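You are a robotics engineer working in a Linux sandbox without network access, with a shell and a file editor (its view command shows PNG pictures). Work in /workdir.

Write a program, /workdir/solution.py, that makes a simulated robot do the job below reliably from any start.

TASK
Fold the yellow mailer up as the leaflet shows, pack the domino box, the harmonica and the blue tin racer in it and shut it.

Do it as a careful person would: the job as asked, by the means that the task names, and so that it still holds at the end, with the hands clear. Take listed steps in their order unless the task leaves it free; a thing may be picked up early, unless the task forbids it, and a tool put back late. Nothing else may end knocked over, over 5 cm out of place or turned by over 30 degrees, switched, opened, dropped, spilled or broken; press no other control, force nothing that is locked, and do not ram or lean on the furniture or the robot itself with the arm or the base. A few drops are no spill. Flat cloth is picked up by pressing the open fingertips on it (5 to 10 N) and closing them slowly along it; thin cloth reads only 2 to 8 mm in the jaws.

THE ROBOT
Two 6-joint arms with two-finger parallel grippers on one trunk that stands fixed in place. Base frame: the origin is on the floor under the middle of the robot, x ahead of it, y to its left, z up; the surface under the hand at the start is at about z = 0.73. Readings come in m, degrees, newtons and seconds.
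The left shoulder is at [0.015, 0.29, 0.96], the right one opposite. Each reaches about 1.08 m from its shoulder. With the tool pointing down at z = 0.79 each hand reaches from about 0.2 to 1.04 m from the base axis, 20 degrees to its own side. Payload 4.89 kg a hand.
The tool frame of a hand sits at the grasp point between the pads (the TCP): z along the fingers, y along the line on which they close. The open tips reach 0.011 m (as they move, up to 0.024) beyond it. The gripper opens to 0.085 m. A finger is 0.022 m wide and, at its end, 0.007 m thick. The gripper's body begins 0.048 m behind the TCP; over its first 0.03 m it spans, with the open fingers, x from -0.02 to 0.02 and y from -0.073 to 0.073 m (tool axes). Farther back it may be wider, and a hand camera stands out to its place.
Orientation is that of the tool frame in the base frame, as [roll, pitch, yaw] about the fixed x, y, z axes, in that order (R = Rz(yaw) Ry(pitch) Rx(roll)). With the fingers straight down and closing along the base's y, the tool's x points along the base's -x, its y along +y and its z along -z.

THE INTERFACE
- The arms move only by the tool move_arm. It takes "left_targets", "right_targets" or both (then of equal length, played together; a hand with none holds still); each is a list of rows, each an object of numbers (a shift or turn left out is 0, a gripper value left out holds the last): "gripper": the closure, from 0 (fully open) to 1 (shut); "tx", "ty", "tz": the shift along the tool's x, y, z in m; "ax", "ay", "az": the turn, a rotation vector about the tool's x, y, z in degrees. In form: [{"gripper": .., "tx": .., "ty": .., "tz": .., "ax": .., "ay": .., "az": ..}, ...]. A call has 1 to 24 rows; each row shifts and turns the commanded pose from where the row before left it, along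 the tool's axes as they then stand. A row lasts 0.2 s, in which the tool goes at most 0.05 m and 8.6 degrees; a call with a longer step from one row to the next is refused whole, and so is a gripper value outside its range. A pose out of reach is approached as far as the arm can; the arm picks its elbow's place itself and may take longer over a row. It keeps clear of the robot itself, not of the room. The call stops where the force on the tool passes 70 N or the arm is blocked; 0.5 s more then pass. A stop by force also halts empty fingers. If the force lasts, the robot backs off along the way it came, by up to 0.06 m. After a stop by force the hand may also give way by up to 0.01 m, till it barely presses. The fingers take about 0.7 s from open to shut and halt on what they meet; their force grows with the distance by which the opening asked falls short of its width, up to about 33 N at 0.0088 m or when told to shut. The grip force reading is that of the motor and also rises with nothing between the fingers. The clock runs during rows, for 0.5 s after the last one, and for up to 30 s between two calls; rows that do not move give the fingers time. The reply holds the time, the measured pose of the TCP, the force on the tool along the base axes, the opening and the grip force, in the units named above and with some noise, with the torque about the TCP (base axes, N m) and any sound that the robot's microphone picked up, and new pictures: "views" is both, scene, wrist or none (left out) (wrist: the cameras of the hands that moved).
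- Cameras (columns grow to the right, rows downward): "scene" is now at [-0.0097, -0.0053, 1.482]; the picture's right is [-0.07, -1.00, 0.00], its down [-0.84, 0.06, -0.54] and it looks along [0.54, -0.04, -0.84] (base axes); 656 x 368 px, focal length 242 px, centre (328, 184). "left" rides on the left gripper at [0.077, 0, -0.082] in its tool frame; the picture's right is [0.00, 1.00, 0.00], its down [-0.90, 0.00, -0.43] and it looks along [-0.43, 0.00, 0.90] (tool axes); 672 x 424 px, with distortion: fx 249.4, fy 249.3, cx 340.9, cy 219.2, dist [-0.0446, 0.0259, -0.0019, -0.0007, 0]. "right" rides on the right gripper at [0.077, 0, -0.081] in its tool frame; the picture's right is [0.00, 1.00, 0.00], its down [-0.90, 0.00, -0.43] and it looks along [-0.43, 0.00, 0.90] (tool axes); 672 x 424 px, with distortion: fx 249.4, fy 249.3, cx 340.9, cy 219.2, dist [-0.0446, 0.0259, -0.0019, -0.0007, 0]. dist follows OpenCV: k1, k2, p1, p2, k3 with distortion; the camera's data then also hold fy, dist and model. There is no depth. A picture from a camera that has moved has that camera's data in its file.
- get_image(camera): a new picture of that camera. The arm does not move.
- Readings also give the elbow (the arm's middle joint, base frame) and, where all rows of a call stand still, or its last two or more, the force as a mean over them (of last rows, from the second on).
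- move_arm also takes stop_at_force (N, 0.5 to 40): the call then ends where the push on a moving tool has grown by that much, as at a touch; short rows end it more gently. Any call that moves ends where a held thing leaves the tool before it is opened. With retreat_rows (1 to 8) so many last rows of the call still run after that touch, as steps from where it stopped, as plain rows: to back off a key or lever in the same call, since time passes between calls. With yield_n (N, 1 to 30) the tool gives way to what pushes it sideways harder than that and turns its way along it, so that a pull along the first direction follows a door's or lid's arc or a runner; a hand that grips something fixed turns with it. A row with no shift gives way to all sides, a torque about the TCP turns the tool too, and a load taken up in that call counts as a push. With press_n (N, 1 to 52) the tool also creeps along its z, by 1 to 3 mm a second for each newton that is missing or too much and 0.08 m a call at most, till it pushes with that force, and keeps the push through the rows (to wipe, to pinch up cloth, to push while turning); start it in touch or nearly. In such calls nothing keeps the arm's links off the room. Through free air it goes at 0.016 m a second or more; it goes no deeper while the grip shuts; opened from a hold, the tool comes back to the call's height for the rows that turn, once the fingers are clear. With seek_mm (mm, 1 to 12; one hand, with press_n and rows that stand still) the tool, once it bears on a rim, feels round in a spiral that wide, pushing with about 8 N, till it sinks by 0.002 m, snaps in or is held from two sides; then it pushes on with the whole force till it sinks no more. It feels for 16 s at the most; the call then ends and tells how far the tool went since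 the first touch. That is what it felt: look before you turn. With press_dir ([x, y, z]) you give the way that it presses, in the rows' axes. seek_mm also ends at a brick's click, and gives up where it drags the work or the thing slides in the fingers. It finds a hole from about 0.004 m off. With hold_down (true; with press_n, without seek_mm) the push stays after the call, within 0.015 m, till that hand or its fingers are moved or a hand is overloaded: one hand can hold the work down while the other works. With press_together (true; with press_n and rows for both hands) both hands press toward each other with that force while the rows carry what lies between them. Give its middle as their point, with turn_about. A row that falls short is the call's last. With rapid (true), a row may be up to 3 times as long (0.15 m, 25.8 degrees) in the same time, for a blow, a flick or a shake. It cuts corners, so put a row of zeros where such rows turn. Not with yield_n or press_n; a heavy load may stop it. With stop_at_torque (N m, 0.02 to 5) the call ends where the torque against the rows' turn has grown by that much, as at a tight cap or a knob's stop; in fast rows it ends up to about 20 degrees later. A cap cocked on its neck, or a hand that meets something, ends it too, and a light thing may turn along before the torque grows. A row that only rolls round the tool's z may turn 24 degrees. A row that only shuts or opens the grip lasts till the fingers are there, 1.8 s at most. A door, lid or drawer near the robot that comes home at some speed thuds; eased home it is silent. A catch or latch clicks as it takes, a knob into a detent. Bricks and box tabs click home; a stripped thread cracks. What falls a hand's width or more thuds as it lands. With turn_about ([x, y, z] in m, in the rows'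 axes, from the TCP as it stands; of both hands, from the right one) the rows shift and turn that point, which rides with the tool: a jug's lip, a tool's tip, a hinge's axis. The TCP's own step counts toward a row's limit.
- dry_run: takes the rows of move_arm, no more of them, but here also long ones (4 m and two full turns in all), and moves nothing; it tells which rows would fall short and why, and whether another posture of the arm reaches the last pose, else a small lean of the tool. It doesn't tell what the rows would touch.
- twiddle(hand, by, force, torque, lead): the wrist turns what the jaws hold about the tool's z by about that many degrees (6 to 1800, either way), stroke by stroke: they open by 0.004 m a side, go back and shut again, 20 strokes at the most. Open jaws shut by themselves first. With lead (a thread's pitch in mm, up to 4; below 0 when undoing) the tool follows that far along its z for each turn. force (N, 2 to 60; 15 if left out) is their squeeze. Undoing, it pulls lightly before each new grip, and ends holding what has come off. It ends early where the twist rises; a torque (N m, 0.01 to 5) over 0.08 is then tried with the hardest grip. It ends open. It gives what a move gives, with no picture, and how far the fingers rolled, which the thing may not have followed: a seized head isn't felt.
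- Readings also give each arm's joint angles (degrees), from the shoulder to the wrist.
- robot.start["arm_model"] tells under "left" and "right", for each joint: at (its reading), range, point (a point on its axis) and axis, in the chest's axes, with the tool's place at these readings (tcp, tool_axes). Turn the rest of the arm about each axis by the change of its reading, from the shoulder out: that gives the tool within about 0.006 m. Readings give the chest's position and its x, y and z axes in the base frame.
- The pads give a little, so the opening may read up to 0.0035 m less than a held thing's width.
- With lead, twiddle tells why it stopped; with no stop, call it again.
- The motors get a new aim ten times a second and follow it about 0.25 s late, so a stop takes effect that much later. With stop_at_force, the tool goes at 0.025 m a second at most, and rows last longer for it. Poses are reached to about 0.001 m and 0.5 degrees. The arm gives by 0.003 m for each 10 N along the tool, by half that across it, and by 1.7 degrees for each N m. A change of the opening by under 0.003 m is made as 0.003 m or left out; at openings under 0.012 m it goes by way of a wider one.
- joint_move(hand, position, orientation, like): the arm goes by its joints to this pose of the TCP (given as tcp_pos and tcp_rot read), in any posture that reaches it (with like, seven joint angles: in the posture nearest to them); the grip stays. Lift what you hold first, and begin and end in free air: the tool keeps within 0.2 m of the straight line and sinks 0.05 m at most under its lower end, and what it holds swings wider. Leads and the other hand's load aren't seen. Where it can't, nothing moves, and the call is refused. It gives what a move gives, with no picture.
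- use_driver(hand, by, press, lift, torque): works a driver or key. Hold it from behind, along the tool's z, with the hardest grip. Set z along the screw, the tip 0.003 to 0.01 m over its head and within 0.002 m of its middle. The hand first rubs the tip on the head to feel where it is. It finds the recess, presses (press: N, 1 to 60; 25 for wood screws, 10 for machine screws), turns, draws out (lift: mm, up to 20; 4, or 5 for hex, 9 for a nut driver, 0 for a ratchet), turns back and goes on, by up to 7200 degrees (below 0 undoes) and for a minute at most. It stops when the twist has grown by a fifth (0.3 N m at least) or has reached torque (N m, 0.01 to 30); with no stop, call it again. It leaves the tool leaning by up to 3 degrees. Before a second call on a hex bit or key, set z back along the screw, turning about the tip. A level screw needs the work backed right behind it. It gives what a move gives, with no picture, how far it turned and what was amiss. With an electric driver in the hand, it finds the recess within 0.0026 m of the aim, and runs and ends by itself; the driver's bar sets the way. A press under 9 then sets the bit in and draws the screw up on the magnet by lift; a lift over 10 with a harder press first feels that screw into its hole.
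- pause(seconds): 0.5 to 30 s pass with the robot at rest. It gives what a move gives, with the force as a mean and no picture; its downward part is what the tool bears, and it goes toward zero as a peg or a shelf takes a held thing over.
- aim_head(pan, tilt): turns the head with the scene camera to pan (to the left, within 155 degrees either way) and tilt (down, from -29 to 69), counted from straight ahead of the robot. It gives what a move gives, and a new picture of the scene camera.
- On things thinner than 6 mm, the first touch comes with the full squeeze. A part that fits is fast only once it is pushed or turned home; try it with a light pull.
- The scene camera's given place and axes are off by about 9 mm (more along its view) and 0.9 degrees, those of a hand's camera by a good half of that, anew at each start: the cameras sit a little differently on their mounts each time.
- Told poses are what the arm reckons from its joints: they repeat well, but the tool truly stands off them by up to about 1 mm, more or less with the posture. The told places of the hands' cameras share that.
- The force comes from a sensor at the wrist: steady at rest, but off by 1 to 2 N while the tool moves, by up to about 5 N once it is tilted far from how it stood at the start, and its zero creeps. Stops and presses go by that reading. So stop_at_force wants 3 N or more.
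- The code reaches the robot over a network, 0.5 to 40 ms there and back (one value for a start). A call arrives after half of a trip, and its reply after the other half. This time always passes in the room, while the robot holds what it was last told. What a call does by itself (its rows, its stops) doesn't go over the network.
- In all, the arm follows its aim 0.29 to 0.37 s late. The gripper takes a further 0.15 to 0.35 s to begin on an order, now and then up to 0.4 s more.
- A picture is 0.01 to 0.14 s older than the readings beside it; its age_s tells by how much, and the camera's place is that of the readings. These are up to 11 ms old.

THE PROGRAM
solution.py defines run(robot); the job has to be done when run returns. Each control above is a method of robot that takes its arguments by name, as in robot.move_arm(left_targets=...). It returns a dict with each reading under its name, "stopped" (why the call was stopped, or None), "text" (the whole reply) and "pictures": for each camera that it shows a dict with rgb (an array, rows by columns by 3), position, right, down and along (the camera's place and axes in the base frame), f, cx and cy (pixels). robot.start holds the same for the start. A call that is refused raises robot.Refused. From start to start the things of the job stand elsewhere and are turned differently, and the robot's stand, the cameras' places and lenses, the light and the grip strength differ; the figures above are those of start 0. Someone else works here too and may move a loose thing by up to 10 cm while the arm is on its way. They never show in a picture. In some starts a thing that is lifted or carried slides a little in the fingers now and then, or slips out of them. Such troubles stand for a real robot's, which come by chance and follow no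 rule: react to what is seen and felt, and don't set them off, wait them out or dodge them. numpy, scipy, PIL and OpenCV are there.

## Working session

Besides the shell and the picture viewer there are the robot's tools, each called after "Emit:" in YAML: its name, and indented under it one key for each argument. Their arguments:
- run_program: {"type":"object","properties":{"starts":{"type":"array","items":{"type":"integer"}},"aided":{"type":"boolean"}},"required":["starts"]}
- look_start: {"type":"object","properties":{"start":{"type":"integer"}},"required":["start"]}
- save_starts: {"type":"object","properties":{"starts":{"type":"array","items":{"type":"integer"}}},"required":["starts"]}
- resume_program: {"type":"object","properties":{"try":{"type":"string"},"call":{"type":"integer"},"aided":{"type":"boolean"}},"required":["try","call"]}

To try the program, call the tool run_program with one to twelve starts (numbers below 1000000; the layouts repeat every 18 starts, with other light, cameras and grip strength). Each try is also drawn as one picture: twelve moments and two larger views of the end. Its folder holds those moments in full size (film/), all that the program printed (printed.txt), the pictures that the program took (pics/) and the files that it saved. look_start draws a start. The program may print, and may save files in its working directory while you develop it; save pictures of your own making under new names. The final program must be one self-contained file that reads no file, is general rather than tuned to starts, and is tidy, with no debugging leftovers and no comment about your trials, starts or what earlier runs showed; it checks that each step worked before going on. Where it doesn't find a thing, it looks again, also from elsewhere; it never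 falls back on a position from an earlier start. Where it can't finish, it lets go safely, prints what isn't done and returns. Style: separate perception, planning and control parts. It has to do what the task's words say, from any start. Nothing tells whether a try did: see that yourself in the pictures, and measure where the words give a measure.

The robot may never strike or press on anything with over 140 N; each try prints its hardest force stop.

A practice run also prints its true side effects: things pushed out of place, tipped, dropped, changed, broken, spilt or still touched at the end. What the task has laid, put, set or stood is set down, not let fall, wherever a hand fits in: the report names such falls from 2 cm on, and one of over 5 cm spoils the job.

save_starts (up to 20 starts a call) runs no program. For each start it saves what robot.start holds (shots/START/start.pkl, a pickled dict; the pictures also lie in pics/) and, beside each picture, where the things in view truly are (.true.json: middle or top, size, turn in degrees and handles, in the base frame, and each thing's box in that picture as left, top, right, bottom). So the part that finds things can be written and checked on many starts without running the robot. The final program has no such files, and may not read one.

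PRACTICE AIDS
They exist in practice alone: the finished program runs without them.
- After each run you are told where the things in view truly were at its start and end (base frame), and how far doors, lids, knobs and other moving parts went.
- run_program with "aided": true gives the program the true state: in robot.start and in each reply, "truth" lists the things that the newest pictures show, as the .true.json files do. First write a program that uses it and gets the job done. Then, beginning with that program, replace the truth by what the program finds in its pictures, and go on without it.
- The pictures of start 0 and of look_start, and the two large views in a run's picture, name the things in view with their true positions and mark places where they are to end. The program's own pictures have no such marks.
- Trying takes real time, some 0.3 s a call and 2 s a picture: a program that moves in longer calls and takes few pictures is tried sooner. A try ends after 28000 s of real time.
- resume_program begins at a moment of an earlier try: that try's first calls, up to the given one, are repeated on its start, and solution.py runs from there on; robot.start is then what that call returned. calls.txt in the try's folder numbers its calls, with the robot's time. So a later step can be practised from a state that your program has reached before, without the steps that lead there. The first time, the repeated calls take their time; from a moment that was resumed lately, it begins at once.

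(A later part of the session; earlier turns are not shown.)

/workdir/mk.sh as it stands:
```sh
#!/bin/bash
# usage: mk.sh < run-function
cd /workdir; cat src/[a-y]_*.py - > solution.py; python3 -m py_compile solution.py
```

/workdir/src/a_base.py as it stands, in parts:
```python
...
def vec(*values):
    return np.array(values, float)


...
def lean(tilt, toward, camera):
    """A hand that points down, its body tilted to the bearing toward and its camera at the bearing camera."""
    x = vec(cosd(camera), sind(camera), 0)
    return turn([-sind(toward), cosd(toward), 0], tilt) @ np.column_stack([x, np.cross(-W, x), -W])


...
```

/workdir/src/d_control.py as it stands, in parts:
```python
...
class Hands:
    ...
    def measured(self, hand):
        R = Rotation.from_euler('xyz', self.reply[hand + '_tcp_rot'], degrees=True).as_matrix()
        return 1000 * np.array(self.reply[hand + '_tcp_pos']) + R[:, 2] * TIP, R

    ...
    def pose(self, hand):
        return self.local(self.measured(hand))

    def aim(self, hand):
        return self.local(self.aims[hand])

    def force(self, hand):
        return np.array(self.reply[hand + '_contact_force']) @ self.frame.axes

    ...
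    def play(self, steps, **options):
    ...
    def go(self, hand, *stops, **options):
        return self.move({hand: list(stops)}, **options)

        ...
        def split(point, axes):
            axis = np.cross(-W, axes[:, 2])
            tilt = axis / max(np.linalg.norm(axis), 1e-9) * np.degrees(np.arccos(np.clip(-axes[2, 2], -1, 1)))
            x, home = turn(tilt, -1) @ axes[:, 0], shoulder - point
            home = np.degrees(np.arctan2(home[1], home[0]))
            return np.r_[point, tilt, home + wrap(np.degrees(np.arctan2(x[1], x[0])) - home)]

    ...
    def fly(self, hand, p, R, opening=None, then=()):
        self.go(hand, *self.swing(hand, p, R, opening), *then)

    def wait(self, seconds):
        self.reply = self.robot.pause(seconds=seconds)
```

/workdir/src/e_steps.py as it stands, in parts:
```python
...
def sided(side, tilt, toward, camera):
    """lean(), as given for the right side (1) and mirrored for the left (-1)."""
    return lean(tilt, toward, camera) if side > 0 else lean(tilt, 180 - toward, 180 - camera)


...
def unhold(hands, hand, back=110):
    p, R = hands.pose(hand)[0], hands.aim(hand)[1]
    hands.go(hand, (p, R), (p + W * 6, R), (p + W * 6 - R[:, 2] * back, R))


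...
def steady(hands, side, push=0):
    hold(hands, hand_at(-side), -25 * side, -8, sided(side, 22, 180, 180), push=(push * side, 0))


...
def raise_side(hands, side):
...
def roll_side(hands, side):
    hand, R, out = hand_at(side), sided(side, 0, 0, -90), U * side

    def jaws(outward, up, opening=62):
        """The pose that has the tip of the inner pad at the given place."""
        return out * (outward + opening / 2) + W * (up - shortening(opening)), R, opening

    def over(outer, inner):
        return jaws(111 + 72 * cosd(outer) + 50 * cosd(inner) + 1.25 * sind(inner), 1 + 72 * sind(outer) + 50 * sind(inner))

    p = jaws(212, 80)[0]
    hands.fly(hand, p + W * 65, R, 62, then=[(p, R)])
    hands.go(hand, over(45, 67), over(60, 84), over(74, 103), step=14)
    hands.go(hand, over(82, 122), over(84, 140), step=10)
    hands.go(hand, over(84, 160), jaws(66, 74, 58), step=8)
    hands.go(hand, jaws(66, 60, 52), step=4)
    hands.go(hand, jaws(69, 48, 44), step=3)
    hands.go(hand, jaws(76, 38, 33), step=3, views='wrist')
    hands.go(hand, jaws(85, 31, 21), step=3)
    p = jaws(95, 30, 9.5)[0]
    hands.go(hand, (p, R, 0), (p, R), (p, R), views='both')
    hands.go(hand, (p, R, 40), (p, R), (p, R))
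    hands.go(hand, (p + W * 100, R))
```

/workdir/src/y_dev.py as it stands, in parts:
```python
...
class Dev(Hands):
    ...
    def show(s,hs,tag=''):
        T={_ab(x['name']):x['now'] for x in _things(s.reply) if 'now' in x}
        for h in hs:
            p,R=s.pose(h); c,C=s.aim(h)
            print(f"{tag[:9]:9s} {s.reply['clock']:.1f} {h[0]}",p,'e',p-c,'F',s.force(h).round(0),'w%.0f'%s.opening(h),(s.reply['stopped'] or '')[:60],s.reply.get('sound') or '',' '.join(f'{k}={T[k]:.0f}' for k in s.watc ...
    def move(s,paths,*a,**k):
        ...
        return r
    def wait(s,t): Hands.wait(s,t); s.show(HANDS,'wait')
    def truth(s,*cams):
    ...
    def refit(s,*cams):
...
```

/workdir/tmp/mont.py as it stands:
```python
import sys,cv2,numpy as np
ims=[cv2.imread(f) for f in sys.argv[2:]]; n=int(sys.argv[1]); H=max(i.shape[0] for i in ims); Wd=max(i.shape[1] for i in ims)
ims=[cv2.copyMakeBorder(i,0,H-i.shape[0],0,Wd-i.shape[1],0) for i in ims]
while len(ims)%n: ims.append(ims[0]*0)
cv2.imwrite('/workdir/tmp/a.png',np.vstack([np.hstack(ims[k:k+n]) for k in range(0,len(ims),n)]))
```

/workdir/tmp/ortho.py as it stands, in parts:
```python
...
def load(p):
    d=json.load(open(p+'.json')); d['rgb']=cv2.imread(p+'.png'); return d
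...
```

Emit:
resume_program:
  try: "runs/023_start14"
  call: 122
  aided: true

```text
start 14: the program ran to its end; ended at 277 s after 14 calls; force stops 0; side effects: toy box is still touched; toy box left inner is still touched; picture: runs/025_start14/film.png
truly, at the start (base frame, m): yellow mailer middle [0.44, 0.213, 0.731], turned -91.0 degrees; domino box middle [0.547, -0.209, 0.748], turned -55.0 degrees; yellow mailer inside top [0.444, 0.213, 0.733], turned -91.0 degrees; harmonica middle [0.692, -0.12, 0.748], turned -54.0 degrees; blue tin racer middle [0.624, -0.162, 0.748], turned -64.0 degrees; posting board middle [0.607, -0.173, 0.734], turned -58.0 degrees; yellow mailer right inner wall middle [0.438, 0.005, 0.731], turned to 0.0 degrees (shut 90.0, open 0.0); yellow mailer left lid wing middle [0.628, 0.327, 0.731], turned to 0.0 degrees (shut 90.0, open 0.0); yellow mailer lid middle [0.626, 0.211, 0.731], turned to -0.0 degrees (shut 90.0, open 0.0); yellow mailer tuck flap middle [0.715, 0.21, 0.731], turned to -0.0 degrees (shut 90.0, open 0.0); yellow mailer left back ear middle [0.534, 0.339, 0.731], turned to 0.0 degrees (shut 90.0, open 0.0); yellow mailer back wall middle [0.534, 0.212, 0.731], turned to -0.0 degrees (shut 90.0, open 0.0); yellow mailer right wall top middle [0.438, 0.041, 0.731], turned to 0.0 degrees (shut 90.0, open 0.0); mailer leaflet middle [0.902, 0.213, 0.863], turned -85.0 degrees; yellow mailer right back ear middle [0.531, 0.084, 0.731], turned to 0.0 degrees (shut 90.0, open 0.0); yellow mailer right lid wing middle [0.626, 0.094, 0.731], turned to 0.0 degrees (shut 90.0, open 0.0)
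truly, at the end (base frame, m): yellow mailer middle [0.439, 0.216, 0.731], turned -91.0 degrees; yellow mailer inside top [0.443, 0.216, 0.733], turned -91.0 degrees; yellow mailer left outer wall middle [0.441, 0.319, 0.764], turned to 90.3 degrees (shut 90.0, open 0.0); yellow mailer left inner wall middle [0.441, 0.311, 0.768], turned to 119.9 degrees (shut 90.0, open 0.0); yellow mailer left front ear middle [0.405, 0.316, 0.765], turned to 89.9 degrees (shut 90.0, open 0.0); yellow mailer left wall top middle [0.441, 0.316, 0.798], turned to 56.0 degrees (shut 90.0, open 0.0); yellow mailer front wall middle [0.375, 0.217, 0.764], turned to 85.7 degrees (shut 90.0, open 0.0); yellow mailer right front ear middle [0.401, 0.116, 0.765], turned to 89.3 degrees (shut 90.0, open 0.0); yellow mailer back wall middle [0.505, 0.215, 0.764], turned to 83.2 degrees (shut 90.0, open 0.0); yellow mailer right back ear middle [0.475, 0.116, 0.766], turned to 90.9 degrees (shut 90.0, open 0.0); yellow mailer right outer wall middle [0.437, 0.08, 0.731], turned to 0.0 degrees (shut 90.0, open 0.0); yellow mailer left lid wing middle [0.557, 0.33, 0.834], turned to 0.4 degrees (shut 90.0, open 0.0); yellow mailer right wall top middle [0.436, 0.044, 0.732], turned to 0.0 degrees (shut 90.0, open 0.0); yellow mailer lid middle [0.555, 0.214, 0.834], turned to -44.1 degrees (shut 90.0, open 0.0); yellow mailer right inner wall middle [0.436, 0.009, 0.732], turned to 0.3 degrees (shut 90.0, open 0.0); yellow mailer tuck flap middle [0.622, 0.213, 0.892], turned to 4.8 degrees (shut 90.0, open 0.0)
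truly, parts that move: yellow mailer right inner wall turns from 90 (shut) to 0 (open) degrees: 0 at the start, 0 to 0.3 on the way, 0.3 at the end; yellow mailer left lid wing turns from 90 (shut) to 0 (open) degrees: 0 at the start, 0 to 0.4 on the way, 0.4 at the end; yellow mailer lid turns from 90 (shut) to 0 (open) degrees: -0 at the start, -44.1 to -0 on the way, -44.1 at the end; yellow mailer tuck flap turns from 90 (shut) to 0 (open) degrees: -0 at the start, -0 to 4.9 on the way, 4.8 at the end; yellow mailer left back ear turns from 90 (shut) to 0 (open) degrees: 0 at the start, 0 to 0 on the way, 0 at the end; yellow mailer back wall turns from 90 (shut) to 0 (open) degrees: -0 at the start, -0 to 83.2 on the way, 83.2 at the end; yellow mailer right wall top turns from 90 (shut) to 0 (open) degrees: 0 at the start, 0 to 0 on the way, 0 at the end; yellow mailer right back ear turns from 90 (shut) to 0 (open) degrees: 0 at the start, 0 to 91 on the way, 90.9 at the end
ce: 31.7
right_joint angles: [41.9, 42.7, 0.0, 101.5, 160.8, 74.3, -45.1]
right_elbow: [0.27, -0.2221, 1.272]
left joints allow a turn about the tool's z of: [170.0, -180.0]
chest position: [-0.0001, -0.0001, 0.9602]
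chest axes: [[1.0, 0.0, 0.0001], [0.0, 1.0, 0.0], [-0.0001, 0.0, 1.0]]
head pan, tilt: [-3.8, 54.4]
['stopped', 'text', 'clock', 'left_tcp_pos', 'left_tcp_rot', 'left_contact_force', 'left_mean force', 'left_torque', 'left_gripper_width', 'left_gripper_force', 'left_joint angles', 'left_elbow', 'right_tcp_pos', 'right_tcp_rot', 'right_contact_force', 'right_mean force', 'right_torque', 'right_gripper_width', 'right_gripper_force', 'right_joint angles', 'right_elbow', "left joints allow a turn about the tool's z of", 'chest position', 'chest axes', 'head pan, tilt', 'truth', 'pictures']
run       265.8 l [-97.9   0.   24.7] e [1.6 0.  0.7] F [-2. -0.  4.] w15   fw=86 bw=83 lfe=90 low=90 lwt=48 liw=123
run       267.0 l [-98.1   0.2  17.9] e [ 1.4  0.2 -0.1] F [-1. -1.  3.] w14   fw=86 bw=83 lfe=90 low=90 lwt=50 liw=123
run       268.2 l [-98.    0.1  11.9] e [ 1.5  0.1 -0.1] F [-3.  1.  4.] w15   fw=86 bw=83 lfe=90 low=90 lwt=51 liw=122
run       269.4 l [-98.    0.7   6.3] e [1.5 0.7 0.3] F [-3. -0.  4.] w15   fw=86 bw=83 lfe=90 low=90 lwt=52 liw=122
run       271.4 l [-97.8   0.2   5.3] e [ 1.7  0.2 -0.7] F [-2.  1.  0.] w9   fw=86 bw=83 lfe=90 low=90 lwt=58 liw=121
run       272.8 l [-97.7   0.3   5.2] e [1.8 0.3 7.2] F [-1. -5. 22.] w9   fw=86 bw=83 lfe=90 low=90 lwt=59 liw=120
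run       276.7 l [-97.    0.4   5.9] e [0. 0. 0.] F [ 1. -0.  0.] w14   fw=86 bw=83 lfe=90 low=90 lwt=56 liw=120
clock: 276.7
left_tcp_pos: [0.4417, 0.3148, 0.7599]
left_tcp_rot: [-179.5, -0.2, 179.0]
left_contact_force: [-0.1, -0.9, 0.2]
left_mean force: [-0.26, -0.89, 0.1]
left_torque: [-0.05, 0.01, 0.0]
left_gripper_width: 0.014
left_gripper_force: 0.6
left_joint angles: [-4.7, 17.2, 0.0, 140.8, 157.8, 89.5, -5.7]
left_elbow: [0.186, 0.4231, 1.3658]
right_tcp_pos: [0.4322, 0.1827, 0.7593]
right_tcp_rot: [-178.9, 22.7, -90.5]
right_contact_force: [-2.1, -1.0, 3.9]
right_mean force: [-2.0, -1.04, 3.92]
right_torque: [0.06, -0.26, -0.11]
right_gripper_width: 0.0
right_gripper_force: 32.4
right_joint angles: [41.9, 42.7, 0.0, 101.5, 160.8, 74.2, -45.1]
right_elbow: [0.27, -0.2221, 1.272]
left joints all
FAILED the left hand fell short
TRUTH (array([ 1.6, -0.6,  1. ]), -91.0, 0) low=90 liw=120 lfe=90 lwt=56 fw=86 rfe=89 bw=83 rbe=91 row=0 llw=0 rwt=0 l=-44 riw=0 tf=5
```

```bash
cd /workdir && ./mk.sh <<'E'
@guard
def run(h):
    h.refit('scene','left'); h.watch=['fw','bw','lfe','lbe','low','lwt','liw']
    R=sided(-1,0,0,-90); p=vec(-99.5,0,30)
    h.go('left',(p,R,14),(p,R),(p,R))
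    R=lean(28,90,-90); p=vec(-99.5,-25,28)
    h.go('left',(p,R),step=5,angle=5)
    for z in range(24,-8,-3):
        h.go('left',(vec(-99.5,-25,z),R),step=2)
        if h.force('left')[2]>45: break
    h.robot.get_image(camera='left')
    p=h.pose('left')[0]
    h.go('left',(p+W*3,R),step=3)
    p=p+W*3
    h.go('left',(p,R,22),(p,R),(p,R))
    h.go('left',(p,R,50),(p,R),(p,R))
    h.refit('scene','left')
E
```

```text
(no output)
```

Emit:
resume_program:
  try: "runs/023_start14"
  call: 122
  aided: true

```text
start 14: the program ran to its end; ended at 286 s after 23 calls; force stops 0; side effects: toy box is still touched; toy box left roll is still touched; toy box left inner is still touched; picture: runs/026_start14/film.png
truly, at the start (base frame, m): yellow mailer middle [0.44, 0.213, 0.731], turned -91.0 degrees; domino box middle [0.547, -0.209, 0.748], turned -55.0 degrees; yellow mailer inside top [0.444, 0.213, 0.733], turned -91.0 degrees; harmonica middle [0.692, -0.12, 0.748], turned -54.0 degrees; blue tin racer middle [0.624, -0.162, 0.748], turned -64.0 degrees; posting board middle [0.607, -0.173, 0.734], turned -58.0 degrees; yellow mailer right inner wall middle [0.438, 0.005, 0.731], turned to 0.0 degrees (shut 90.0, open 0.0); yellow mailer left lid wing middle [0.628, 0.327, 0.731], turned to 0.0 degrees (shut 90.0, open 0.0); yellow mailer lid middle [0.626, 0.211, 0.731], turned to -0.0 degrees (shut 90.0, open 0.0); yellow mailer tuck flap middle [0.715, 0.21, 0.731], turned to -0.0 degrees (shut 90.0, open 0.0); yellow mailer left back ear middle [0.534, 0.339, 0.731], turned to 0.0 degrees (shut 90.0, open 0.0); yellow mailer back wall middle [0.534, 0.212, 0.731], turned to -0.0 degrees (shut 90.0, open 0.0); yellow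 mailer right wall top middle [0.438, 0.041, 0.731], turned to 0.0 degrees (shut 90.0, open 0.0); mailer leaflet middle [0.902, 0.213, 0.863], turned -85.0 degrees; yellow mailer right back ear middle [0.531, 0.084, 0.731], turned to 0.0 degrees (shut 90.0, open 0.0); yellow mailer right lid wing middle [0.626, 0.094, 0.731], turned to 0.0 degrees (shut 90.0, open 0.0)
truly, at the end (base frame, m): yellow mailer middle [0.432, 0.217, 0.731], turned -88.0 degrees; yellow mailer inside top [0.436, 0.217, 0.733], turned -88.0 degrees; yellow mailer left outer wall middle [0.429, 0.32, 0.764], turned to 90.0 degrees (shut 90.0, open 0.0); yellow mailer left inner wall middle [0.43, 0.303, 0.77], turned to 99.4 degrees (shut 90.0, open 0.0); yellow mailer left wall top middle [0.429, 0.317, 0.798], turned to 58.4 degrees (shut 90.0, open 0.0); yellow mailer left front ear middle [0.393, 0.316, 0.765], turned to 90.1 degrees (shut 90.0, open 0.0); yellow mailer front wall middle [0.369, 0.215, 0.764], turned to 85.6 degrees (shut 90.0, open 0.0); yellow mailer right front ear middle [0.399, 0.116, 0.765], turned to 89.2 degrees (shut 90.0, open 0.0); yellow mailer back wall middle [0.498, 0.219, 0.764], turned to 83.0 degrees (shut 90.0, open 0.0); yellow mailer right back ear middle [0.474, 0.119, 0.766], turned to 90.9 degrees (shut 90.0, open 0.0); yellow mailer right outer wall middle [0.437, 0.081, 0.732], turned to 0.0 degrees (shut 90.0, open 0.0); yellow mailer right wall top middle [0.438, 0.045, 0.732], turned to 0.0 degrees (shut 90.0, open 0.0); yellow mailer lid middle [0.549, 0.221, 0.833], turned to -45.3 degrees (shut 90.0, open 0.0); yellow mailer right inner wall middle [0.439, 0.01, 0.732], turned to 0.3 degrees (shut 90.0, open 0.0); yellow mailer tuck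 flap middle [0.618, 0.223, 0.889], turned to 4.8 degrees (shut 90.0, open 0.0); posting board middle [0.607, -0.173, 0.734], turned -58.0 degrees
truly, parts that move: yellow mailer right inner wall turns from 90 (shut) to 0 (open) degrees: 0 at the start, 0 to 0.3 on the way, 0.3 at the end; yellow mailer left lid wing turns from 90 (shut) to 0 (open) degrees: 0 at the start, -0.3 to 0.4 on the way, -0.3 at the end; yellow mailer lid turns from 90 (shut) to 0 (open) degrees: -0 at the start, -45.3 to -0 on the way, -45.3 at the end; yellow mailer tuck flap turns from 90 (shut) to 0 (open) degrees: -0 at the start, -0 to 4.9 on the way, 4.8 at the end; yellow mailer left back ear turns from 90 (shut) to 0 (open) degrees: 0 at the start, 0 to 0 on the way, 0 at the end; yellow mailer back wall turns from 90 (shut) to 0 (open) degrees: -0 at the start, -0 to 83.2 on the way, 83 at the end; yellow mailer right wall top turns from 90 (shut) to 0 (open) degrees: 0 at the start, 0 to 0 on the way, 0 at the end; yellow mailer right back ear turns from 90 (shut) to 0 (open) degrees: 0 at the start, 0 to 91 on the way, 90.9 at the end
TRUTH (array([-218.,  440.,    1.]), -91.0, 0) lwt=54 liw=125 low=90 lfe=90 fw=86 rfe=89 rbe=91 bw=83 row=0 llw=0 rwt=0 l=-44 riw=0 tf=5
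run       264.6 l [-97.8  -0.5  28.7] e [ 1.7 -0.5 -1.3] F [-1. -0.  2.] w15   fw=86 bw=83 lfe=90 low=90 lwt=48 liw=123
run       266.5 l [-97.4 -24.5  27.7] e [ 2.1  0.5 -0.3] F [-1.  2.  1.] w15   fw=86 bw=83 lfe=90 low=90 lwt=49 liw=123
run       267.5 l [-97.4 -25.3  23.3] e [ 2.1 -0.3 -0.7] F [-1.  1.  2.] w15   fw=86 bw=83 lfe=90 low=90 lwt=51 liw=122
run       268.6 l [-97.2 -25.5  21.1] e [ 2.3 -0.5  0.1] F [-2.  0.  2.] w15   fw=86 bw=83 lfe=90 low=90 lwt=51 liw=122
run       269.6 l [-97.3 -25.7  18.3] e [ 2.2 -0.7  0.3] F [-2.  1.  2.] w15   fw=86 bw=83 lfe=90 low=90 lwt=52 liw=122
run       270.6 l [-97.6 -25.1  14.7] e [ 1.9 -0.1 -0.3] F [-1. -0.  2.] w14   fw=86 bw=83 lfe=90 low=90 lwt=53 liw=122
run       271.6 l [-97.7 -24.8  12.9] e [1.8 0.2 0.9] F [-2.  0.  6.] w14   fw=86 bw=83 lfe=90 low=90 lwt=54 liw=122
run       272.6 l [-97.8 -24.5  12.3] e [1.7 0.5 3.3] F [-2. -1. 11.] w15   fw=86 bw=83 lfe=90 low=90 lwt=54 liw=121
run       273.6 l [-97.8 -23.6  11.1] e [1.7 1.4 5.1] F [-2. -1. 20.] w15   fw=86 bw=83 lfe=90 low=90 lwt=56 liw=120
run       274.6 l [-97.8 -23.1  10.2] e [1.7 1.9 7.2] F [-5. -4. 27.] w15   fw=86 bw=83 lfe=90 low=90 lwt=59 liw=116
run       275.6 l [-97.8 -22.7   9.7] e [1.7 2.3 9.7] F [-4. -5. 34.] w15   fw=86 bw=83 lfe=91 low=90 lwt=63 liw=113
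run       276.6 l [-97.9 -22.    8.7] e [ 1.6  3.  11.7] F [-4. -7. 39.] w16   fw=86 bw=83 lfe=91 low=90 lwt=68 liw=108
run       277.6 l [-97.7 -21.4   8. ] e [ 1.8  3.6 14. ] F [-4. -7. 50.] w16   fw=86 bw=83 lfe=91 low=90 lwt=69 liw=107
move      280.0 r [25.6 -6.2  7.1] e [-0.6  0.1 -0.1] F [ 1. -2.  3.] w0   fw=86 bw=83 lfe=91 low=90 lwt=64 liw=112
move      281.4 l [-97.9 -22.1  11.2] e [-0.2 -0.8  0.1] F [-2. -4.  5.] w14   fw=86 bw=83 lfe=90 low=90 lwt=67 liw=109
run       281.4 l [-97.9 -22.1  11.2] e [-0.2 -0.8  0.1] F [-2. -4.  5.] w14   fw=86 bw=83 lfe=90 low=90 lwt=67 liw=109
run       284.7 l [-97.  -22.3  12.9] e [ 0.7 -1.   1.8] F [-2.  0. -0.] w22   fw=86 bw=83 lfe=90 low=90 lwt=60 liw=111
run       286.3 l [-97.1 -22.9  13. ] e [ 0.6 -1.5  2. ] F [-1. -1.  2.] w50   fw=86 bw=83 lfe=90 low=90 lwt=58 liw=99
TRUTH (array([ 0.7, -7.6,  1. ]), -88.0, 0) low=90 liw=99 lwt=58 lfe=90 fw=86 rfe=89 bw=83 rbe=91 row=0 rwt=0 l=-45 riw=0 tf=5
```

```bash
cd /workdir && ./mk.sh <<'E'
@guard
def run(h):
    h.refit('scene','left'); h.watch=['fw','bw','lfe','lbe','low','lwt','liw']; h.quiet=True
    p,R=h.aim('right'); h.go('right',(p-W*13,R),step=4)
    R=sided(-1,0,0,-90); p=vec(-99.5,0,30)
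    h.go('left',(p,R,15),(p,R),(p,R))
    R=lean(28,90,-90); p=vec(-99.5,-25,28)
    h.go('left',(p,R),step=5,angle=5)
    h.go('left',(vec(-99.5,-25,15),R),step=3); h.quiet=False
    p=vec(-99.5,-25,15)
    h.go('left',(p,R,9),(p,R),(p,R))
    for z in range(9,-10,-4):
        h.go('left',(vec(-99.5,-25-(15-z)*.15,z),R),step=2)
        if h.force('left')[2]>50: break
    h.wait(2)
    h.robot.get_image(camera='left')
    p=h.pose('left')[0]
    h.go('left',(p+W*3,R),step=3)
    p=p+W*3
    h.go('left',(p,R,22),(p,R),(p,R))
    h.go('left',(p,R,50),(p,R),(p,R))
    h.refit('scene','left')
E
```

```text
(no output)
```

Emit:
resume_program:
  try: "runs/023_start14"
  call: 122
  aided: true

```text
start 14: the program ran to its end; ended at 286 s after 19 calls; force stops 0; side effects: toy box is still touched; toy box left roll is still touched; picture: runs/027_start14/film.png
truly, at the start (base frame, m): yellow mailer middle [0.44, 0.213, 0.731], turned -91.0 degrees; domino box middle [0.547, -0.209, 0.748], turned -55.0 degrees; yellow mailer inside top [0.444, 0.213, 0.733], turned -91.0 degrees; harmonica middle [0.692, -0.12, 0.748], turned -54.0 degrees; blue tin racer middle [0.624, -0.162, 0.748], turned -64.0 degrees; posting board middle [0.607, -0.173, 0.734], turned -58.0 degrees; yellow mailer right inner wall middle [0.438, 0.005, 0.731], turned to 0.0 degrees (shut 90.0, open 0.0); yellow mailer left lid wing middle [0.628, 0.327, 0.731], turned to 0.0 degrees (shut 90.0, open 0.0); yellow mailer lid middle [0.626, 0.211, 0.731], turned to -0.0 degrees (shut 90.0, open 0.0); yellow mailer tuck flap middle [0.715, 0.21, 0.731], turned to -0.0 degrees (shut 90.0, open 0.0); yellow mailer left back ear middle [0.534, 0.339, 0.731], turned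 to 0.0 degrees (shut 90.0, open 0.0); yellow mailer back wall middle [0.534, 0.212, 0.731], turned to -0.0 degrees (shut 90.0, open 0.0); yellow mailer right wall top middle [0.438, 0.041, 0.731], turned to 0.0 degrees (shut 90.0, open 0.0); mailer leaflet middle [0.902, 0.213, 0.863], turned -85.0 degrees; yellow mailer right back ear middle [0.531, 0.084, 0.731], turned to 0.0 degrees (shut 90.0, open 0.0); yellow mailer right lid wing middle [0.626, 0.094, 0.731], turned to 0.0 degrees (shut 90.0, open 0.0)
truly, at the end (base frame, m): yellow mailer middle [0.44, 0.218, 0.731], turned -91.0 degrees; yellow mailer inside top [0.444, 0.218, 0.733], turned -91.0 degrees; yellow mailer left inner wall middle [0.441, 0.314, 0.765], turned to 92.0 degrees (shut 90.0, open 0.0); yellow mailer left outer wall middle [0.441, 0.321, 0.764], turned to 89.6 degrees (shut 90.0, open 0.0); yellow mailer left front ear middle [0.406, 0.318, 0.764], turned to 89.5 degrees (shut 90.0, open 0.0); yellow mailer left wall top middle [0.441, 0.318, 0.797], turned to 87.3 degrees (shut 90.0, open 0.0); yellow mailer front wall middle [0.377, 0.218, 0.764], turned to 88.1 degrees (shut 90.0, open 0.0); yellow mailer right front ear middle [0.403, 0.118, 0.764], turned to 89.3 degrees (shut 90.0, open 0.0); yellow mailer right back ear middle [0.474, 0.118, 0.764], turned to 90.9 degrees (shut 90.0, open 0.0); yellow mailer back wall middle [0.503, 0.217, 0.764], turned to 87.8 degrees (shut 90.0, open 0.0); yellow mailer right outer wall middle [0.438, 0.082, 0.731], turned to 0.0 degrees (shut 90.0, open 0.0); yellow mailer right wall top middle [0.437, 0.046, 0.732], turned to 0.0 degrees (shut 90.0, open 0.0); yellow mailer lid middle [0.547, 0.216, 0.838], turned to -44.1 degrees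 (shut 90.0, open 0.0); yellow mailer right inner wall middle [0.437, 0.011, 0.732], turned to 0.3 degrees (shut 90.0, open 0.0); yellow mailer tuck flap middle [0.61, 0.215, 0.901], turned to 4.8 degrees (shut 90.0, open 0.0); posting board middle [0.607, -0.173, 0.734], turned -58.0 degrees
truly, parts that move: yellow mailer right inner wall turns from 90 (shut) to 0 (open) degrees: 0 at the start, 0 to 0.3 on the way, 0.3 at the end; yellow mailer left lid wing turns from 90 (shut) to 0 (open) degrees: 0 at the start, 0 to 0.4 on the way, 0.4 at the end; yellow mailer lid turns from 90 (shut) to 0 (open) degrees: -0 at the start, -44.1 to -0 on the way, -44.1 at the end; yellow mailer tuck flap turns from 90 (shut) to 0 (open) degrees: -0 at the start, -0 to 4.9 on the way, 4.8 at the end; yellow mailer left back ear turns from 90 (shut) to 0 (open) degrees: 0 at the start, 0 to 0 on the way, 0 at the end; yellow mailer back wall turns from 90 (shut) to 0 (open) degrees: -0 at the start, -0 to 87.8 on the way, 87.8 at the end; yellow mailer right wall top turns from 90 (shut) to 0 (open) degrees: 0 at the start, 0 to 0 on the way, 0 at the end; yellow mailer right back ear turns from 90 (shut) to 0 (open) degrees: 0 at the start, 0 to 91 on the way, 90.9 at the end
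TRUTH (array([-218.,  440.,    1.]), -91.0, 0) lwt=54 liw=125 low=90 lfe=90 fw=86 rfe=89 rbe=91 bw=83 row=0 llw=0 rwt=0 l=-44 riw=0 tf=5
run       271.7 l [-100.2  -25.4   14.2] e [-0.7 -0.4 -0.8] F [-11.   3.  -1.] w9   fw=86 bw=83 lfe=90 low=90 lwt=57 liw=122
run       273.1 l [-100.3  -25.4   12.2] e [-0.8  0.5  3.2] F [-9. -1. 12.] w9   fw=86 bw=83 lfe=90 low=90 lwt=59 liw=120
run       274.3 l [-100.4  -25.5   10.8] e [-0.9  1.   5.8] F [-12.  -0.  21.] w9   fw=86 bw=83 lfe=90 low=90 lwt=65 liw=115
run       275.5 l [-100.1  -24.9    9.4] e [-0.6  2.2  8.4] F [-11.   0.  28.] w9   fw=86 bw=83 lfe=90 low=90 lwt=76 liw=104
run       276.7 l [-100.2  -24.2    8.1] e [-0.7  3.5 11.1] F [-11.   0.  37.] w9   fw=88 bw=84 lfe=90 low=90 lwt=83 liw=98
run       277.9 l [-100.2  -24.1    7.5] e [-0.7  4.2 14.5] F [-11.  -1.  49.] w10   fw=88 bw=88 lfe=90 low=90 lwt=88 liw=92
wait      280.4 l [-100.2  -24.     7.5] e [-0.7  4.3 14.5] F [-11.  -1.  48.] w10   fw=88 bw=88 lfe=90 low=90 lwt=88 liw=92
wait      280.4 r [26.  -6.   6.7] e [-0.2  0.3 12.6] F [ 6. -6. 29.] w0   fw=88 bw=88 lfe=90 low=90 lwt=88 liw=92
run       282.4 l [-100.1  -24.9    8.4] e [ 0.1 -0.8 -2.1] F [-9.  1. -2.] w10   fw=88 bw=88 lfe=90 low=90 lwt=88 liw=92
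run       284.1 l [-97.5 -24.6   9.8] e [ 2.7 -0.5 -0.7] F [ 0. -1. -1.] w22   fw=88 bw=88 lfe=90 low=90 lwt=87 liw=92
run       285.9 l [-98.  -25.    9.8] e [ 2.2 -1.  -0.7] F [ 0.  1. -1.] w50   fw=88 bw=88 lfe=90 low=90 lwt=87 liw=92
TRUTH (array([-0.4,  0.4,  1. ]), -91.0, 0) liw=92 low=90 lfe=90 lwt=87 fw=88 rfe=89 rbe=91 bw=88 row=0 rwt=0 l=-44 riw=0 tf=5
```

```bash
cd /workdir && python3 - <<'E'
s=open('src/e_steps.py').read()
a=s.index("    hands.go(hand, over(45, 67)")
new='''    hands.go(hand, over(45, 67), over(60, 84), over(74, 103), step=14)
    hands.go(hand, over(82, 122), over(84, 140), over(84, 160), jaws(66, 74, 58), step=9)
    hands.go(hand, jaws(66, 60, 52), jaws(69, 48, 44), jaws(76, 38, 33), jaws(85, 32, 22), step=4)
    R, p = lean(28, 90, -90), out * 100 + vec(0, -25, 17)
    hands.go(hand, (p - out * 2, R, 17), step=5, angle=5)
    hands.go(hand, (p, R, 9), (p, R), (p, R))
    bear(hands, hand, p + [0, -3.5, -20], R, 50)
    hands.wait(2)
    p = hands.pose(hand)[0] + W * 4
    hands.go(hand, (p, R), step=4)
    hands.go(hand, (p, R, 50), (p, R), (p, R))
    hands.go(hand, (p + W * 100, R))


def bear(hands, hand, aim, R, force):
    """Goes to an aim that lies under what the hand touches, and on till it bears down with the force."""
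    for _ in range(4):
        hands.go(hand, (aim, R), step=2.5)
        missing = force - hands.force(hand)[2]
        if missing < 3:
            break
        aim = aim - W * min(missing / 2.6, 6)
'''
open('src/e_steps.py','w').write(s[:a]+new)
s=open('src/y_dev.py').read()
s=s.replace("s.reply.get('sound') or ''","' '.join(l for l in s.reply['text'].split('\\n') if 'sound' in l or 'heard' in l)[:80]")
open('src/y_dev.py','w').write(s)
E
tail -4 runs/027_start14/calls.txt
./mk.sh <<'E'
@guard
def run(h):
    h.refit('scene','left'); h.watch=['fw','bw','rfe','rbe','row','rwt','riw']; h.quiet=True
    p,R=h.pose('left'); h.go('left',(p+W*110,R),(p+[-120,0,140],R))
    p,R=h.pose('right'); h.go('right',(p+W*20,R)); h.aims['right']=h.measured('right')
    p,R=h.pose('right'); h.go('right',(p+W*120,R))
    h.fly('right',(200,-20,150),lean(0,0,-90))
    h.refit('scene','right')
    steady(h,1,7)
    raise_side(h,1); h.refit('scene','right'); h.quiet=False
    roll_side(h,1)
    unhold(h,'left')
    h.refit('scene','left','right')
E
```

```text
138 284.1 s move_arm
139 285.9 s move_arm
140 285.9 s get_image
141 285.9 s get_image
```

Emit:
resume_program:
  try: "runs/027_start14"
  call: 139
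  aided: true

```text
start 14: the program ran to its end; ended at 291 s after 8 calls; force stops 0; side effects: none; picture: runs/028_start14/film.png
truly, at the start (base frame, m): yellow mailer middle [0.44, 0.213, 0.731], turned -91.0 degrees; domino box middle [0.547, -0.209, 0.748], turned -55.0 degrees; yellow mailer inside top [0.444, 0.213, 0.733], turned -91.0 degrees; harmonica middle [0.692, -0.12, 0.748], turned -54.0 degrees; blue tin racer middle [0.624, -0.162, 0.748], turned -64.0 degrees; posting board middle [0.607, -0.173, 0.734], turned -58.0 degrees; yellow mailer right inner wall middle [0.438, 0.005, 0.731], turned to 0.0 degrees (shut 90.0, open 0.0); yellow mailer left lid wing middle [0.628, 0.327, 0.731], turned to 0.0 degrees (shut 90.0, open 0.0); yellow mailer lid middle [0.626, 0.211, 0.731], turned to -0.0 degrees (shut 90.0, open 0.0); yellow mailer tuck flap middle [0.715, 0.21, 0.731], turned to -0.0 degrees (shut 90.0, open 0.0); yellow mailer left back ear middle [0.534, 0.339, 0.731], turned to 0.0 degrees (shut 90.0, open 0.0); yellow mailer back wall middle [0.534, 0.212, 0.731], turned to -0.0 degrees (shut 90.0, open 0.0); yellow mailer right wall top middle [0.438, 0.041, 0.731], turned to 0.0 degrees (shut 90.0, open 0.0); mailer leaflet middle [0.902, 0.213, 0.863], turned -85.0 degrees; yellow mailer right back ear middle [0.531, 0.084, 0.731], turned to 0.0 degrees (shut 90.0, open 0.0); yellow mailer right lid wing middle [0.626, 0.094, 0.731], turned to 0.0 degrees (shut 90.0, open 0.0)
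truly, at the end (base frame, m): yellow mailer middle [0.44, 0.218, 0.731], turned -91.0 degrees; yellow mailer inside top [0.444, 0.217, 0.733], turned -91.0 degrees; yellow mailer front wall middle [0.377, 0.218, 0.764], turned to 88.1 degrees (shut 90.0, open 0.0); yellow mailer right front ear middle [0.403, 0.118, 0.764], turned to 89.3 degrees (shut 90.0, open 0.0); yellow mailer back wall middle [0.502, 0.217, 0.764], turned to 87.8 degrees (shut 90.0, open 0.0); yellow mailer right back ear middle [0.473, 0.118, 0.764], turned to 90.9 degrees (shut 90.0, open 0.0); yellow mailer right outer wall middle [0.438, 0.082, 0.732], turned to 0.0 degrees (shut 90.0, open 0.0); yellow mailer left inner wall middle [0.441, 0.314, 0.765], turned to 92.0 degrees (shut 90.0, open 0.0); yellow mailer left outer wall middle [0.441, 0.321, 0.764], turned to 89.6 degrees (shut 90.0, open 0.0); yellow mailer left wall top middle [0.441, 0.318, 0.797], turned to 87.3 degrees (shut 90.0, open 0.0); yellow mailer lid middle [0.547, 0.216, 0.838], turned to -44.1 degrees (shut 90.0, open 0.0); yellow mailer right wall top middle [0.437, 0.046, 0.732], turned to 0.0 degrees (shut 90.0, open 0.0); yellow mailer left lid wing middle [0.549, 0.332, 0.839], turned to 0.4 degrees (shut 90.0, open 0.0); yellow mailer right inner wall middle [0.437, 0.01, 0.732], turned to 0.3 degrees (shut 90.0, open 0.0); yellow mailer tuck flap middle [0.609, 0.215, 0.901], turned to 4.8 degrees (shut 90.0, open 0.0); posting board middle [0.607, -0.173, 0.734], turned -58.0 degrees
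truly, parts that move: yellow mailer right inner wall turns from 90 (shut) to 0 (open) degrees: 0 at the start, 0 to 0.3 on the way, 0.3 at the end; yellow mailer left lid wing turns from 90 (shut) to 0 (open) degrees: 0 at the start, 0 to 0.4 on the way, 0.4 at the end; yellow mailer lid turns from 90 (shut) to 0 (open) degrees: -0 at the start, -44.1 to -0 on the way, -44.1 at the end; yellow mailer tuck flap turns from 90 (shut) to 0 (open) degrees: -0 at the start, -0 to 4.9 on the way, 4.8 at the end; yellow mailer left back ear turns from 90 (shut) to 0 (open) degrees: 0 at the start, 0 to 0 on the way, 0 at the end; yellow mailer back wall turns from 90 (shut) to 0 (open) degrees: -0 at the start, -0 to 87.8 on the way, 87.8 at the end; yellow mailer right wall top turns from 90 (shut) to 0 (open) degrees: 0 at the start, 0 to 0 on the way, 0 at the end; yellow mailer right back ear turns from 90 (shut) to 0 (open) degrees: 0 at the start, 0 to 91 on the way, 90.9 at the end
TRUTH (array([-218.,  440.,    1.]), -91.0, 0) liw=92 low=90 lfe=90 lwt=87 fw=88 rfe=89 rbe=91 bw=88 row=0 rwt=0 l=-44 llw=0 riw=0 tf=5
run       290.5 r [24.5 -6.8 12.6] e [0. 0. 0.] F [ 1. -2.  0.] w0   fw=88 bw=88 rfe=89 rbe=91 row=0 rwt=0 riw=0
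FAILED the right hand fell short
TRUTH (array([-0.4,  0.4,  1. ]), -91.0, 0) fw=88 rfe=89 bw=88 rbe=91 row=0 liw=92 lfe=90 low=90 lwt=87 l=-44 rwt=0 llw=0 riw=0 tf=5
```

```bash
cd /workdir && python3 - <<'E'
s=open('src/y_dev.py').read()
s=s.replace("    def wait(s,t)","""    def lift(s,hand,dz=30):
        p,R=s.aims[hand]; s.play({hand:[(p+W*dz*k/3,R,None) for k in (1,2,3,3,3)]}); s.aims[hand]=s.measured(hand)
    def wait(s,t)""")
open('src/y_dev.py','w').write(s)
E
./mk.sh <<'E'
@guard
def run(h):
    h.refit('scene','left'); h.watch=['fw','bw','rfe','rbe','row','rwt','riw']; h.quiet=True
    h.lift('left',100); p,R=h.pose('left'); h.go('left',(p+[-120,0,40],R))
    h.lift('right',120)
    h.fly('right',(200,-20,150),lean(0,0,-90))
    h.refit('scene','right')
    steady(h,1,7)
    raise_side(h,1); h.refit('scene','right'); h.quiet=False
    roll_side(h,1)
    unhold(h,'left')
    h.refit('scene','left','right')
E
```

```text
(no output)
```

Emit:
resume_program:
  try: "runs/027_start14"
  call: 139
  aided: true

```text
start 14: the program ran to its end; ended at 362 s after 51 calls; force stops 0; side effects: none; picture: runs/029_start14/film.png
truly, at the start (base frame, m): yellow mailer middle [0.44, 0.213, 0.731], turned -91.0 degrees; domino box middle [0.547, -0.209, 0.748], turned -55.0 degrees; yellow mailer inside top [0.444, 0.213, 0.733], turned -91.0 degrees; harmonica middle [0.692, -0.12, 0.748], turned -54.0 degrees; blue tin racer middle [0.624, -0.162, 0.748], turned -64.0 degrees; posting board middle [0.607, -0.173, 0.734], turned -58.0 degrees; yellow mailer right inner wall middle [0.438, 0.005, 0.731], turned to 0.0 degrees (shut 90.0, open 0.0); yellow mailer left lid wing middle [0.628, 0.327, 0.731], turned to 0.0 degrees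 (shut 90.0, open 0.0); yellow mailer lid middle [0.626, 0.211, 0.731], turned to -0.0 degrees (shut 90.0, open 0.0); yellow mailer tuck flap middle [0.715, 0.21, 0.731], turned to -0.0 degrees (shut 90.0, open 0.0); yellow mailer left back ear middle [0.534, 0.339, 0.731], turned to 0.0 degrees (shut 90.0, open 0.0); yellow mailer back wall middle [0.534, 0.212, 0.731], turned to -0.0 degrees (shut 90.0, open 0.0); yellow mailer right wall top middle [0.438, 0.041, 0.731], turned to 0.0 degrees (shut 90.0, open 0.0); mailer leaflet middle [0.902, 0.213, 0.863], turned -85.0 degrees; yellow mailer right back ear middle [0.531, 0.084, 0.731], turned to 0.0 degrees (shut 90.0, open 0.0); yellow mailer right lid wing middle [0.626, 0.094, 0.731], turned to 0.0 degrees (shut 90.0, open 0.0)
truly, at the end (base frame, m): yellow mailer middle [0.443, 0.216, 0.731], turned -91.0 degrees; domino box middle [0.547, -0.209, 0.748], turned -55.0 degrees; yellow mailer inside top [0.447, 0.216, 0.733], turned -91.0 degrees; harmonica middle [0.692, -0.12, 0.748], turned -54.0 degrees; blue tin racer middle [0.624, -0.162, 0.748], turned -64.0 degrees; yellow mailer right wall top middle [0.441, 0.116, 0.797], turned to 89.9 degrees (shut 90.0, open 0.0); yellow mailer left wall top middle [0.444, 0.316, 0.797], turned to 87.1 degrees (shut 90.0, open 0.0); yellow mailer right inner wall middle [0.441, 0.119, 0.765], turned to 89.5 degrees (shut 90.0, open 0.0); yellow mailer right outer wall middle [0.441, 0.112, 0.764], turned to 89.6 degrees (shut 90.0, open 0.0); yellow mailer right front ear middle [0.407, 0.116, 0.763], turned to 89.5 degrees (shut 90.0, open 0.0); yellow mailer left inner wall middle [0.444, 0.312, 0.765], turned to 92.3 degrees (shut 90.0, open 0.0); yellow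 mailer left outer wall middle [0.444, 0.319, 0.764], turned to 89.6 degrees (shut 90.0, open 0.0); yellow mailer left front ear middle [0.41, 0.316, 0.763], turned to 89.5 degrees (shut 90.0, open 0.0); yellow mailer right back ear middle [0.476, 0.115, 0.763], turned to 89.5 degrees (shut 90.0, open 0.0); yellow mailer left back ear middle [0.479, 0.315, 0.763], turned to 89.5 degrees (shut 90.0, open 0.0); yellow mailer right lid wing middle [0.547, 0.098, 0.839], turned to -1.2 degrees (shut 90.0, open 0.0)
truly, parts that move: yellow mailer right inner wall turns from 90 (shut) to 0 (open) degrees: 0 at the start, 0 to 137.7 on the way, 89.5 at the end; yellow mailer left lid wing turns from 90 (shut) to 0 (open) degrees: 0 at the start, 0 to 0.4 on the way, 0.3 at the end; yellow mailer lid turns from 90 (shut) to 0 (open) degrees: -0 at the start, -44.1 to -0 on the way, -44.1 at the end; yellow mailer tuck flap turns from 90 (shut) to 0 (open) degrees: -0 at the start, -0 to 4.8 on the way, 4.8 at the end; yellow mailer left back ear turns from 90 (shut) to 0 (open) degrees: 0 at the start, 0 to 89.5 on the way, 89.5 at the end; yellow mailer back wall turns from 90 (shut) to 0 (open) degrees: -0 at the start, -0 to 89.2 on the way, 89.2 at the end; yellow mailer right wall top turns from 90 (shut) to 0 (open) degrees: 0 at the start, -3 to 91.5 on the way, 89.9 at the end; yellow mailer right back ear turns from 90 (shut) to 0 (open) degrees: 0 at the start, 0 to 90.9 on the way, 89.5 at the end
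8 riw=138
move      337.0 l [-24.8  -7.6   6.1] e [-2.5  2.6 12.3] F [-6. -2. 41.] w0   fw=88 bw=88 rfe=90 rbe=90 row=90 rwt=43 riw=127
move      338.2 r [ 97.7 -22.6  21.8] e [-0.3  2.4  4.8] F [3. 6. 6.] w16   fw=88 bw=88 rfe=90 rbe=90 row=90 rwt=44 riw=127
roll_side 338.2 r [ 97.7 -22.6  21.8] e [-0.3  2.4  4.8] F [3. 6. 6.] w16   fw=88 bw=88 rfe=90 rbe=90 row=90 rwt=44 riw=127
roll_side 339.4 r [100.3 -23.5  20.9] e [0.3 1.5 3.9] F [6. 5. 5.] w11   fw=88 bw=88 rfe=90 rbe=90 row=90 rwt=53 riw=124
move      342.9 l [-25.   -7.1   6. ] e [-2.7  3.2 12.2] F [-5.  1. 41.] w0   fw=88 bw=88 rfe=90 rbe=90 row=90 rwt=60 riw=120
move      346.4 l [-25.2  -6.5   6. ] e [-2.9  3.7 12.2] F [-6.  1. 41.] w0   fw=89 bw=89 rfe=90 rbe=90 row=90 rwt=86 riw=94
move      348.2 r [100.5 -23.3   8.4] e [ 0.5  5.2 11.4] F [10.  4. 34.] w10   fw=89 bw=89 rfe=90 rbe=90 row=90 rwt=86 riw=94
move      348.2 r [100.5 -23.3   8.4] e [ 0.5  5.2 11.4] F [10.  4. 34.] w10   fw=89 bw=89 rfe=90 rbe=90 row=90 rwt=86 riw=94
bear      348.2 r [100.5 -23.3   8.4] e [ 0.5  5.2 11.4] F [10.  4. 34.] w10   fw=89 bw=89 rfe=90 rbe=90 row=90 rwt=86 riw=94
bear      349.4 r [100.4 -23.5   8. ] e [ 0.4  5.  17. ] F [12.  0. 47.] w10   fw=89 bw=89 rfe=90 rbe=90 row=90 rwt=91 riw=90
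bear      350.2 r [100.4 -23.5   7.9] e [ 0.4  5.  18.1] F [13. -1. 50.] w10   fw=89 bw=89 rfe=90 rbe=90 row=90 rwt=91 riw=89
wait      352.8 l [-25.2  -6.5   6. ] e [-3.   3.7 12.2] F [-6.  2. 40.] w0   fw=89 bw=89 rfe=90 rbe=90 row=90 rwt=92 riw=89
wait      352.8 r [100.2 -23.5   7.9] e [ 0.2  5.  18.1] F [13. -1. 50.] w10   fw=89 bw=89 rfe=90 rbe=90 row=90 rwt=92 riw=89
move      356.1 l [-25.3  -6.7   6. ] e [-3.   3.5 12.2] F [-6.  0. 42.] w0   fw=89 bw=89 rfe=90 rbe=90 row=90 rwt=91 riw=89
move      356.9 r [101.1 -24.2  10.5] e [ 0.9 -0.7 -1.3] F [ 3. -2. -2.] w10   fw=89 bw=89 rfe=90 rbe=90 row=90 rwt=91 riw=89
roll_side 356.9 r [101.1 -24.2  10.5] e [ 0.9 -0.7 -1.3] F [ 3. -2. -2.] w10   fw=89 bw=89 rfe=90 rbe=90 row=90 rwt=91 riw=89
roll_side 359.1 r [101.3 -23.9  10.1] e [ 1.1 -0.4 -1.8] F [ 1. -0.  1.] w50   fw=89 bw=89 rfe=90 rbe=90 row=90 rwt=90 riw=90
roll_side 360.3 r [100.7 -23.5 111.5] e [ 0.5  0.  -0.4] F [0. 0. 1.] w50   fw=89 bw=89 rfe=90 rbe=90 row=90 rwt=90 riw=90
unhold    361.9 l [-66.8  -6.7 112.8] e [-0.4  0.1 -1.1] F [ 0.  0. -1.] w0   rfe=90 rbe=90 row=90 rwt=90 riw=90
TRUTH (array([0.9, 3.4, 1. ]), -91.0, 0) rwt=90 lwt=87 riw=90 row=90 rfe=90 liw=92 low=90 lfe=90 rbe=90 rlw=-1 llw=0 lbe=90
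```

```bash
cd /workdir && tail -3 runs/029_start14/calls.txt; python3 - <<'E'
import json,glob
T=json.load(open(glob.glob('shots/14/pics/*scene.true.json')[0]))['things']
for x in T:
    if 'mailer ' not in x['name'] or 'inside' in x['name']: print(x)
print([x for x in T if x['name'].endswith('lid')])
E
python3 tmp/mont.py 2 $(ls runs/029_start14/pics/*.png | tail -3) runs/029_start14/film/11*
```

```text
188 361.9 s get_image
189 361.9 s get_image
190 361.9 s get_image
{'name': 'yellow mailer', 'centre': [0.44, 0.213, 0.731], 'size': [0.206, 0.123, 0.003], 'yaw': -91.0, 'tilt': 0, 'foot_top_z': [0.73, 0.733], 'box': [199, 192, 275, 233]}
{'name': 'domino box', 'centre': [0.547, -0.209, 0.748], 'size': [0.096, 0.05, 0.02], 'yaw': -55.0, 'tilt': 0, 'foot_top_z': [0.738, 0.758], 'box': [358, 158, 391, 186]}
{'name': 'yellow mailer inside', 'top': [0.444, 0.213, 0.733], 'size': [0.162, 0.096], 'yaw': -91.0}
{'name': 'harmonica', 'centre': [0.692, -0.12, 0.748], 'size': [0.102, 0.028, 0.021], 'yaw': -54.0, 'tilt': 0, 'foot_top_z': [0.738, 0.759], 'box': [329, 130, 355, 150]}
{'name': 'blue tin racer', 'centre': [0.624, -0.162, 0.748], 'size': [0.085, 0.036, 0.02], 'yaw': -64.0, 'tilt': 0, 'foot_top_z': [0.738, 0.758], 'box': [344, 147, 369, 163]}
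{'name': 'posting board', 'centre': [0.607, -0.173, 0.734], 'size': [0.14, 0.28, 0.008], 'yaw': -58.0, 'tilt': 0, 'foot_top_z': [0.73, 0.738], 'box': [319, 128, 405, 200]}
[{'name': 'yellow mailer lid', 'centre': [0.626, 0.211, 0.731], 'moves': 'turns', 'axis': [-0.01, -1.0, 0.0], 'pivot': [0.566, 0.211, 0.731], 'now': -0.0, 'shut_open': [90.0, 0.0], 'box': [214, 148, 274, 178]}]
```

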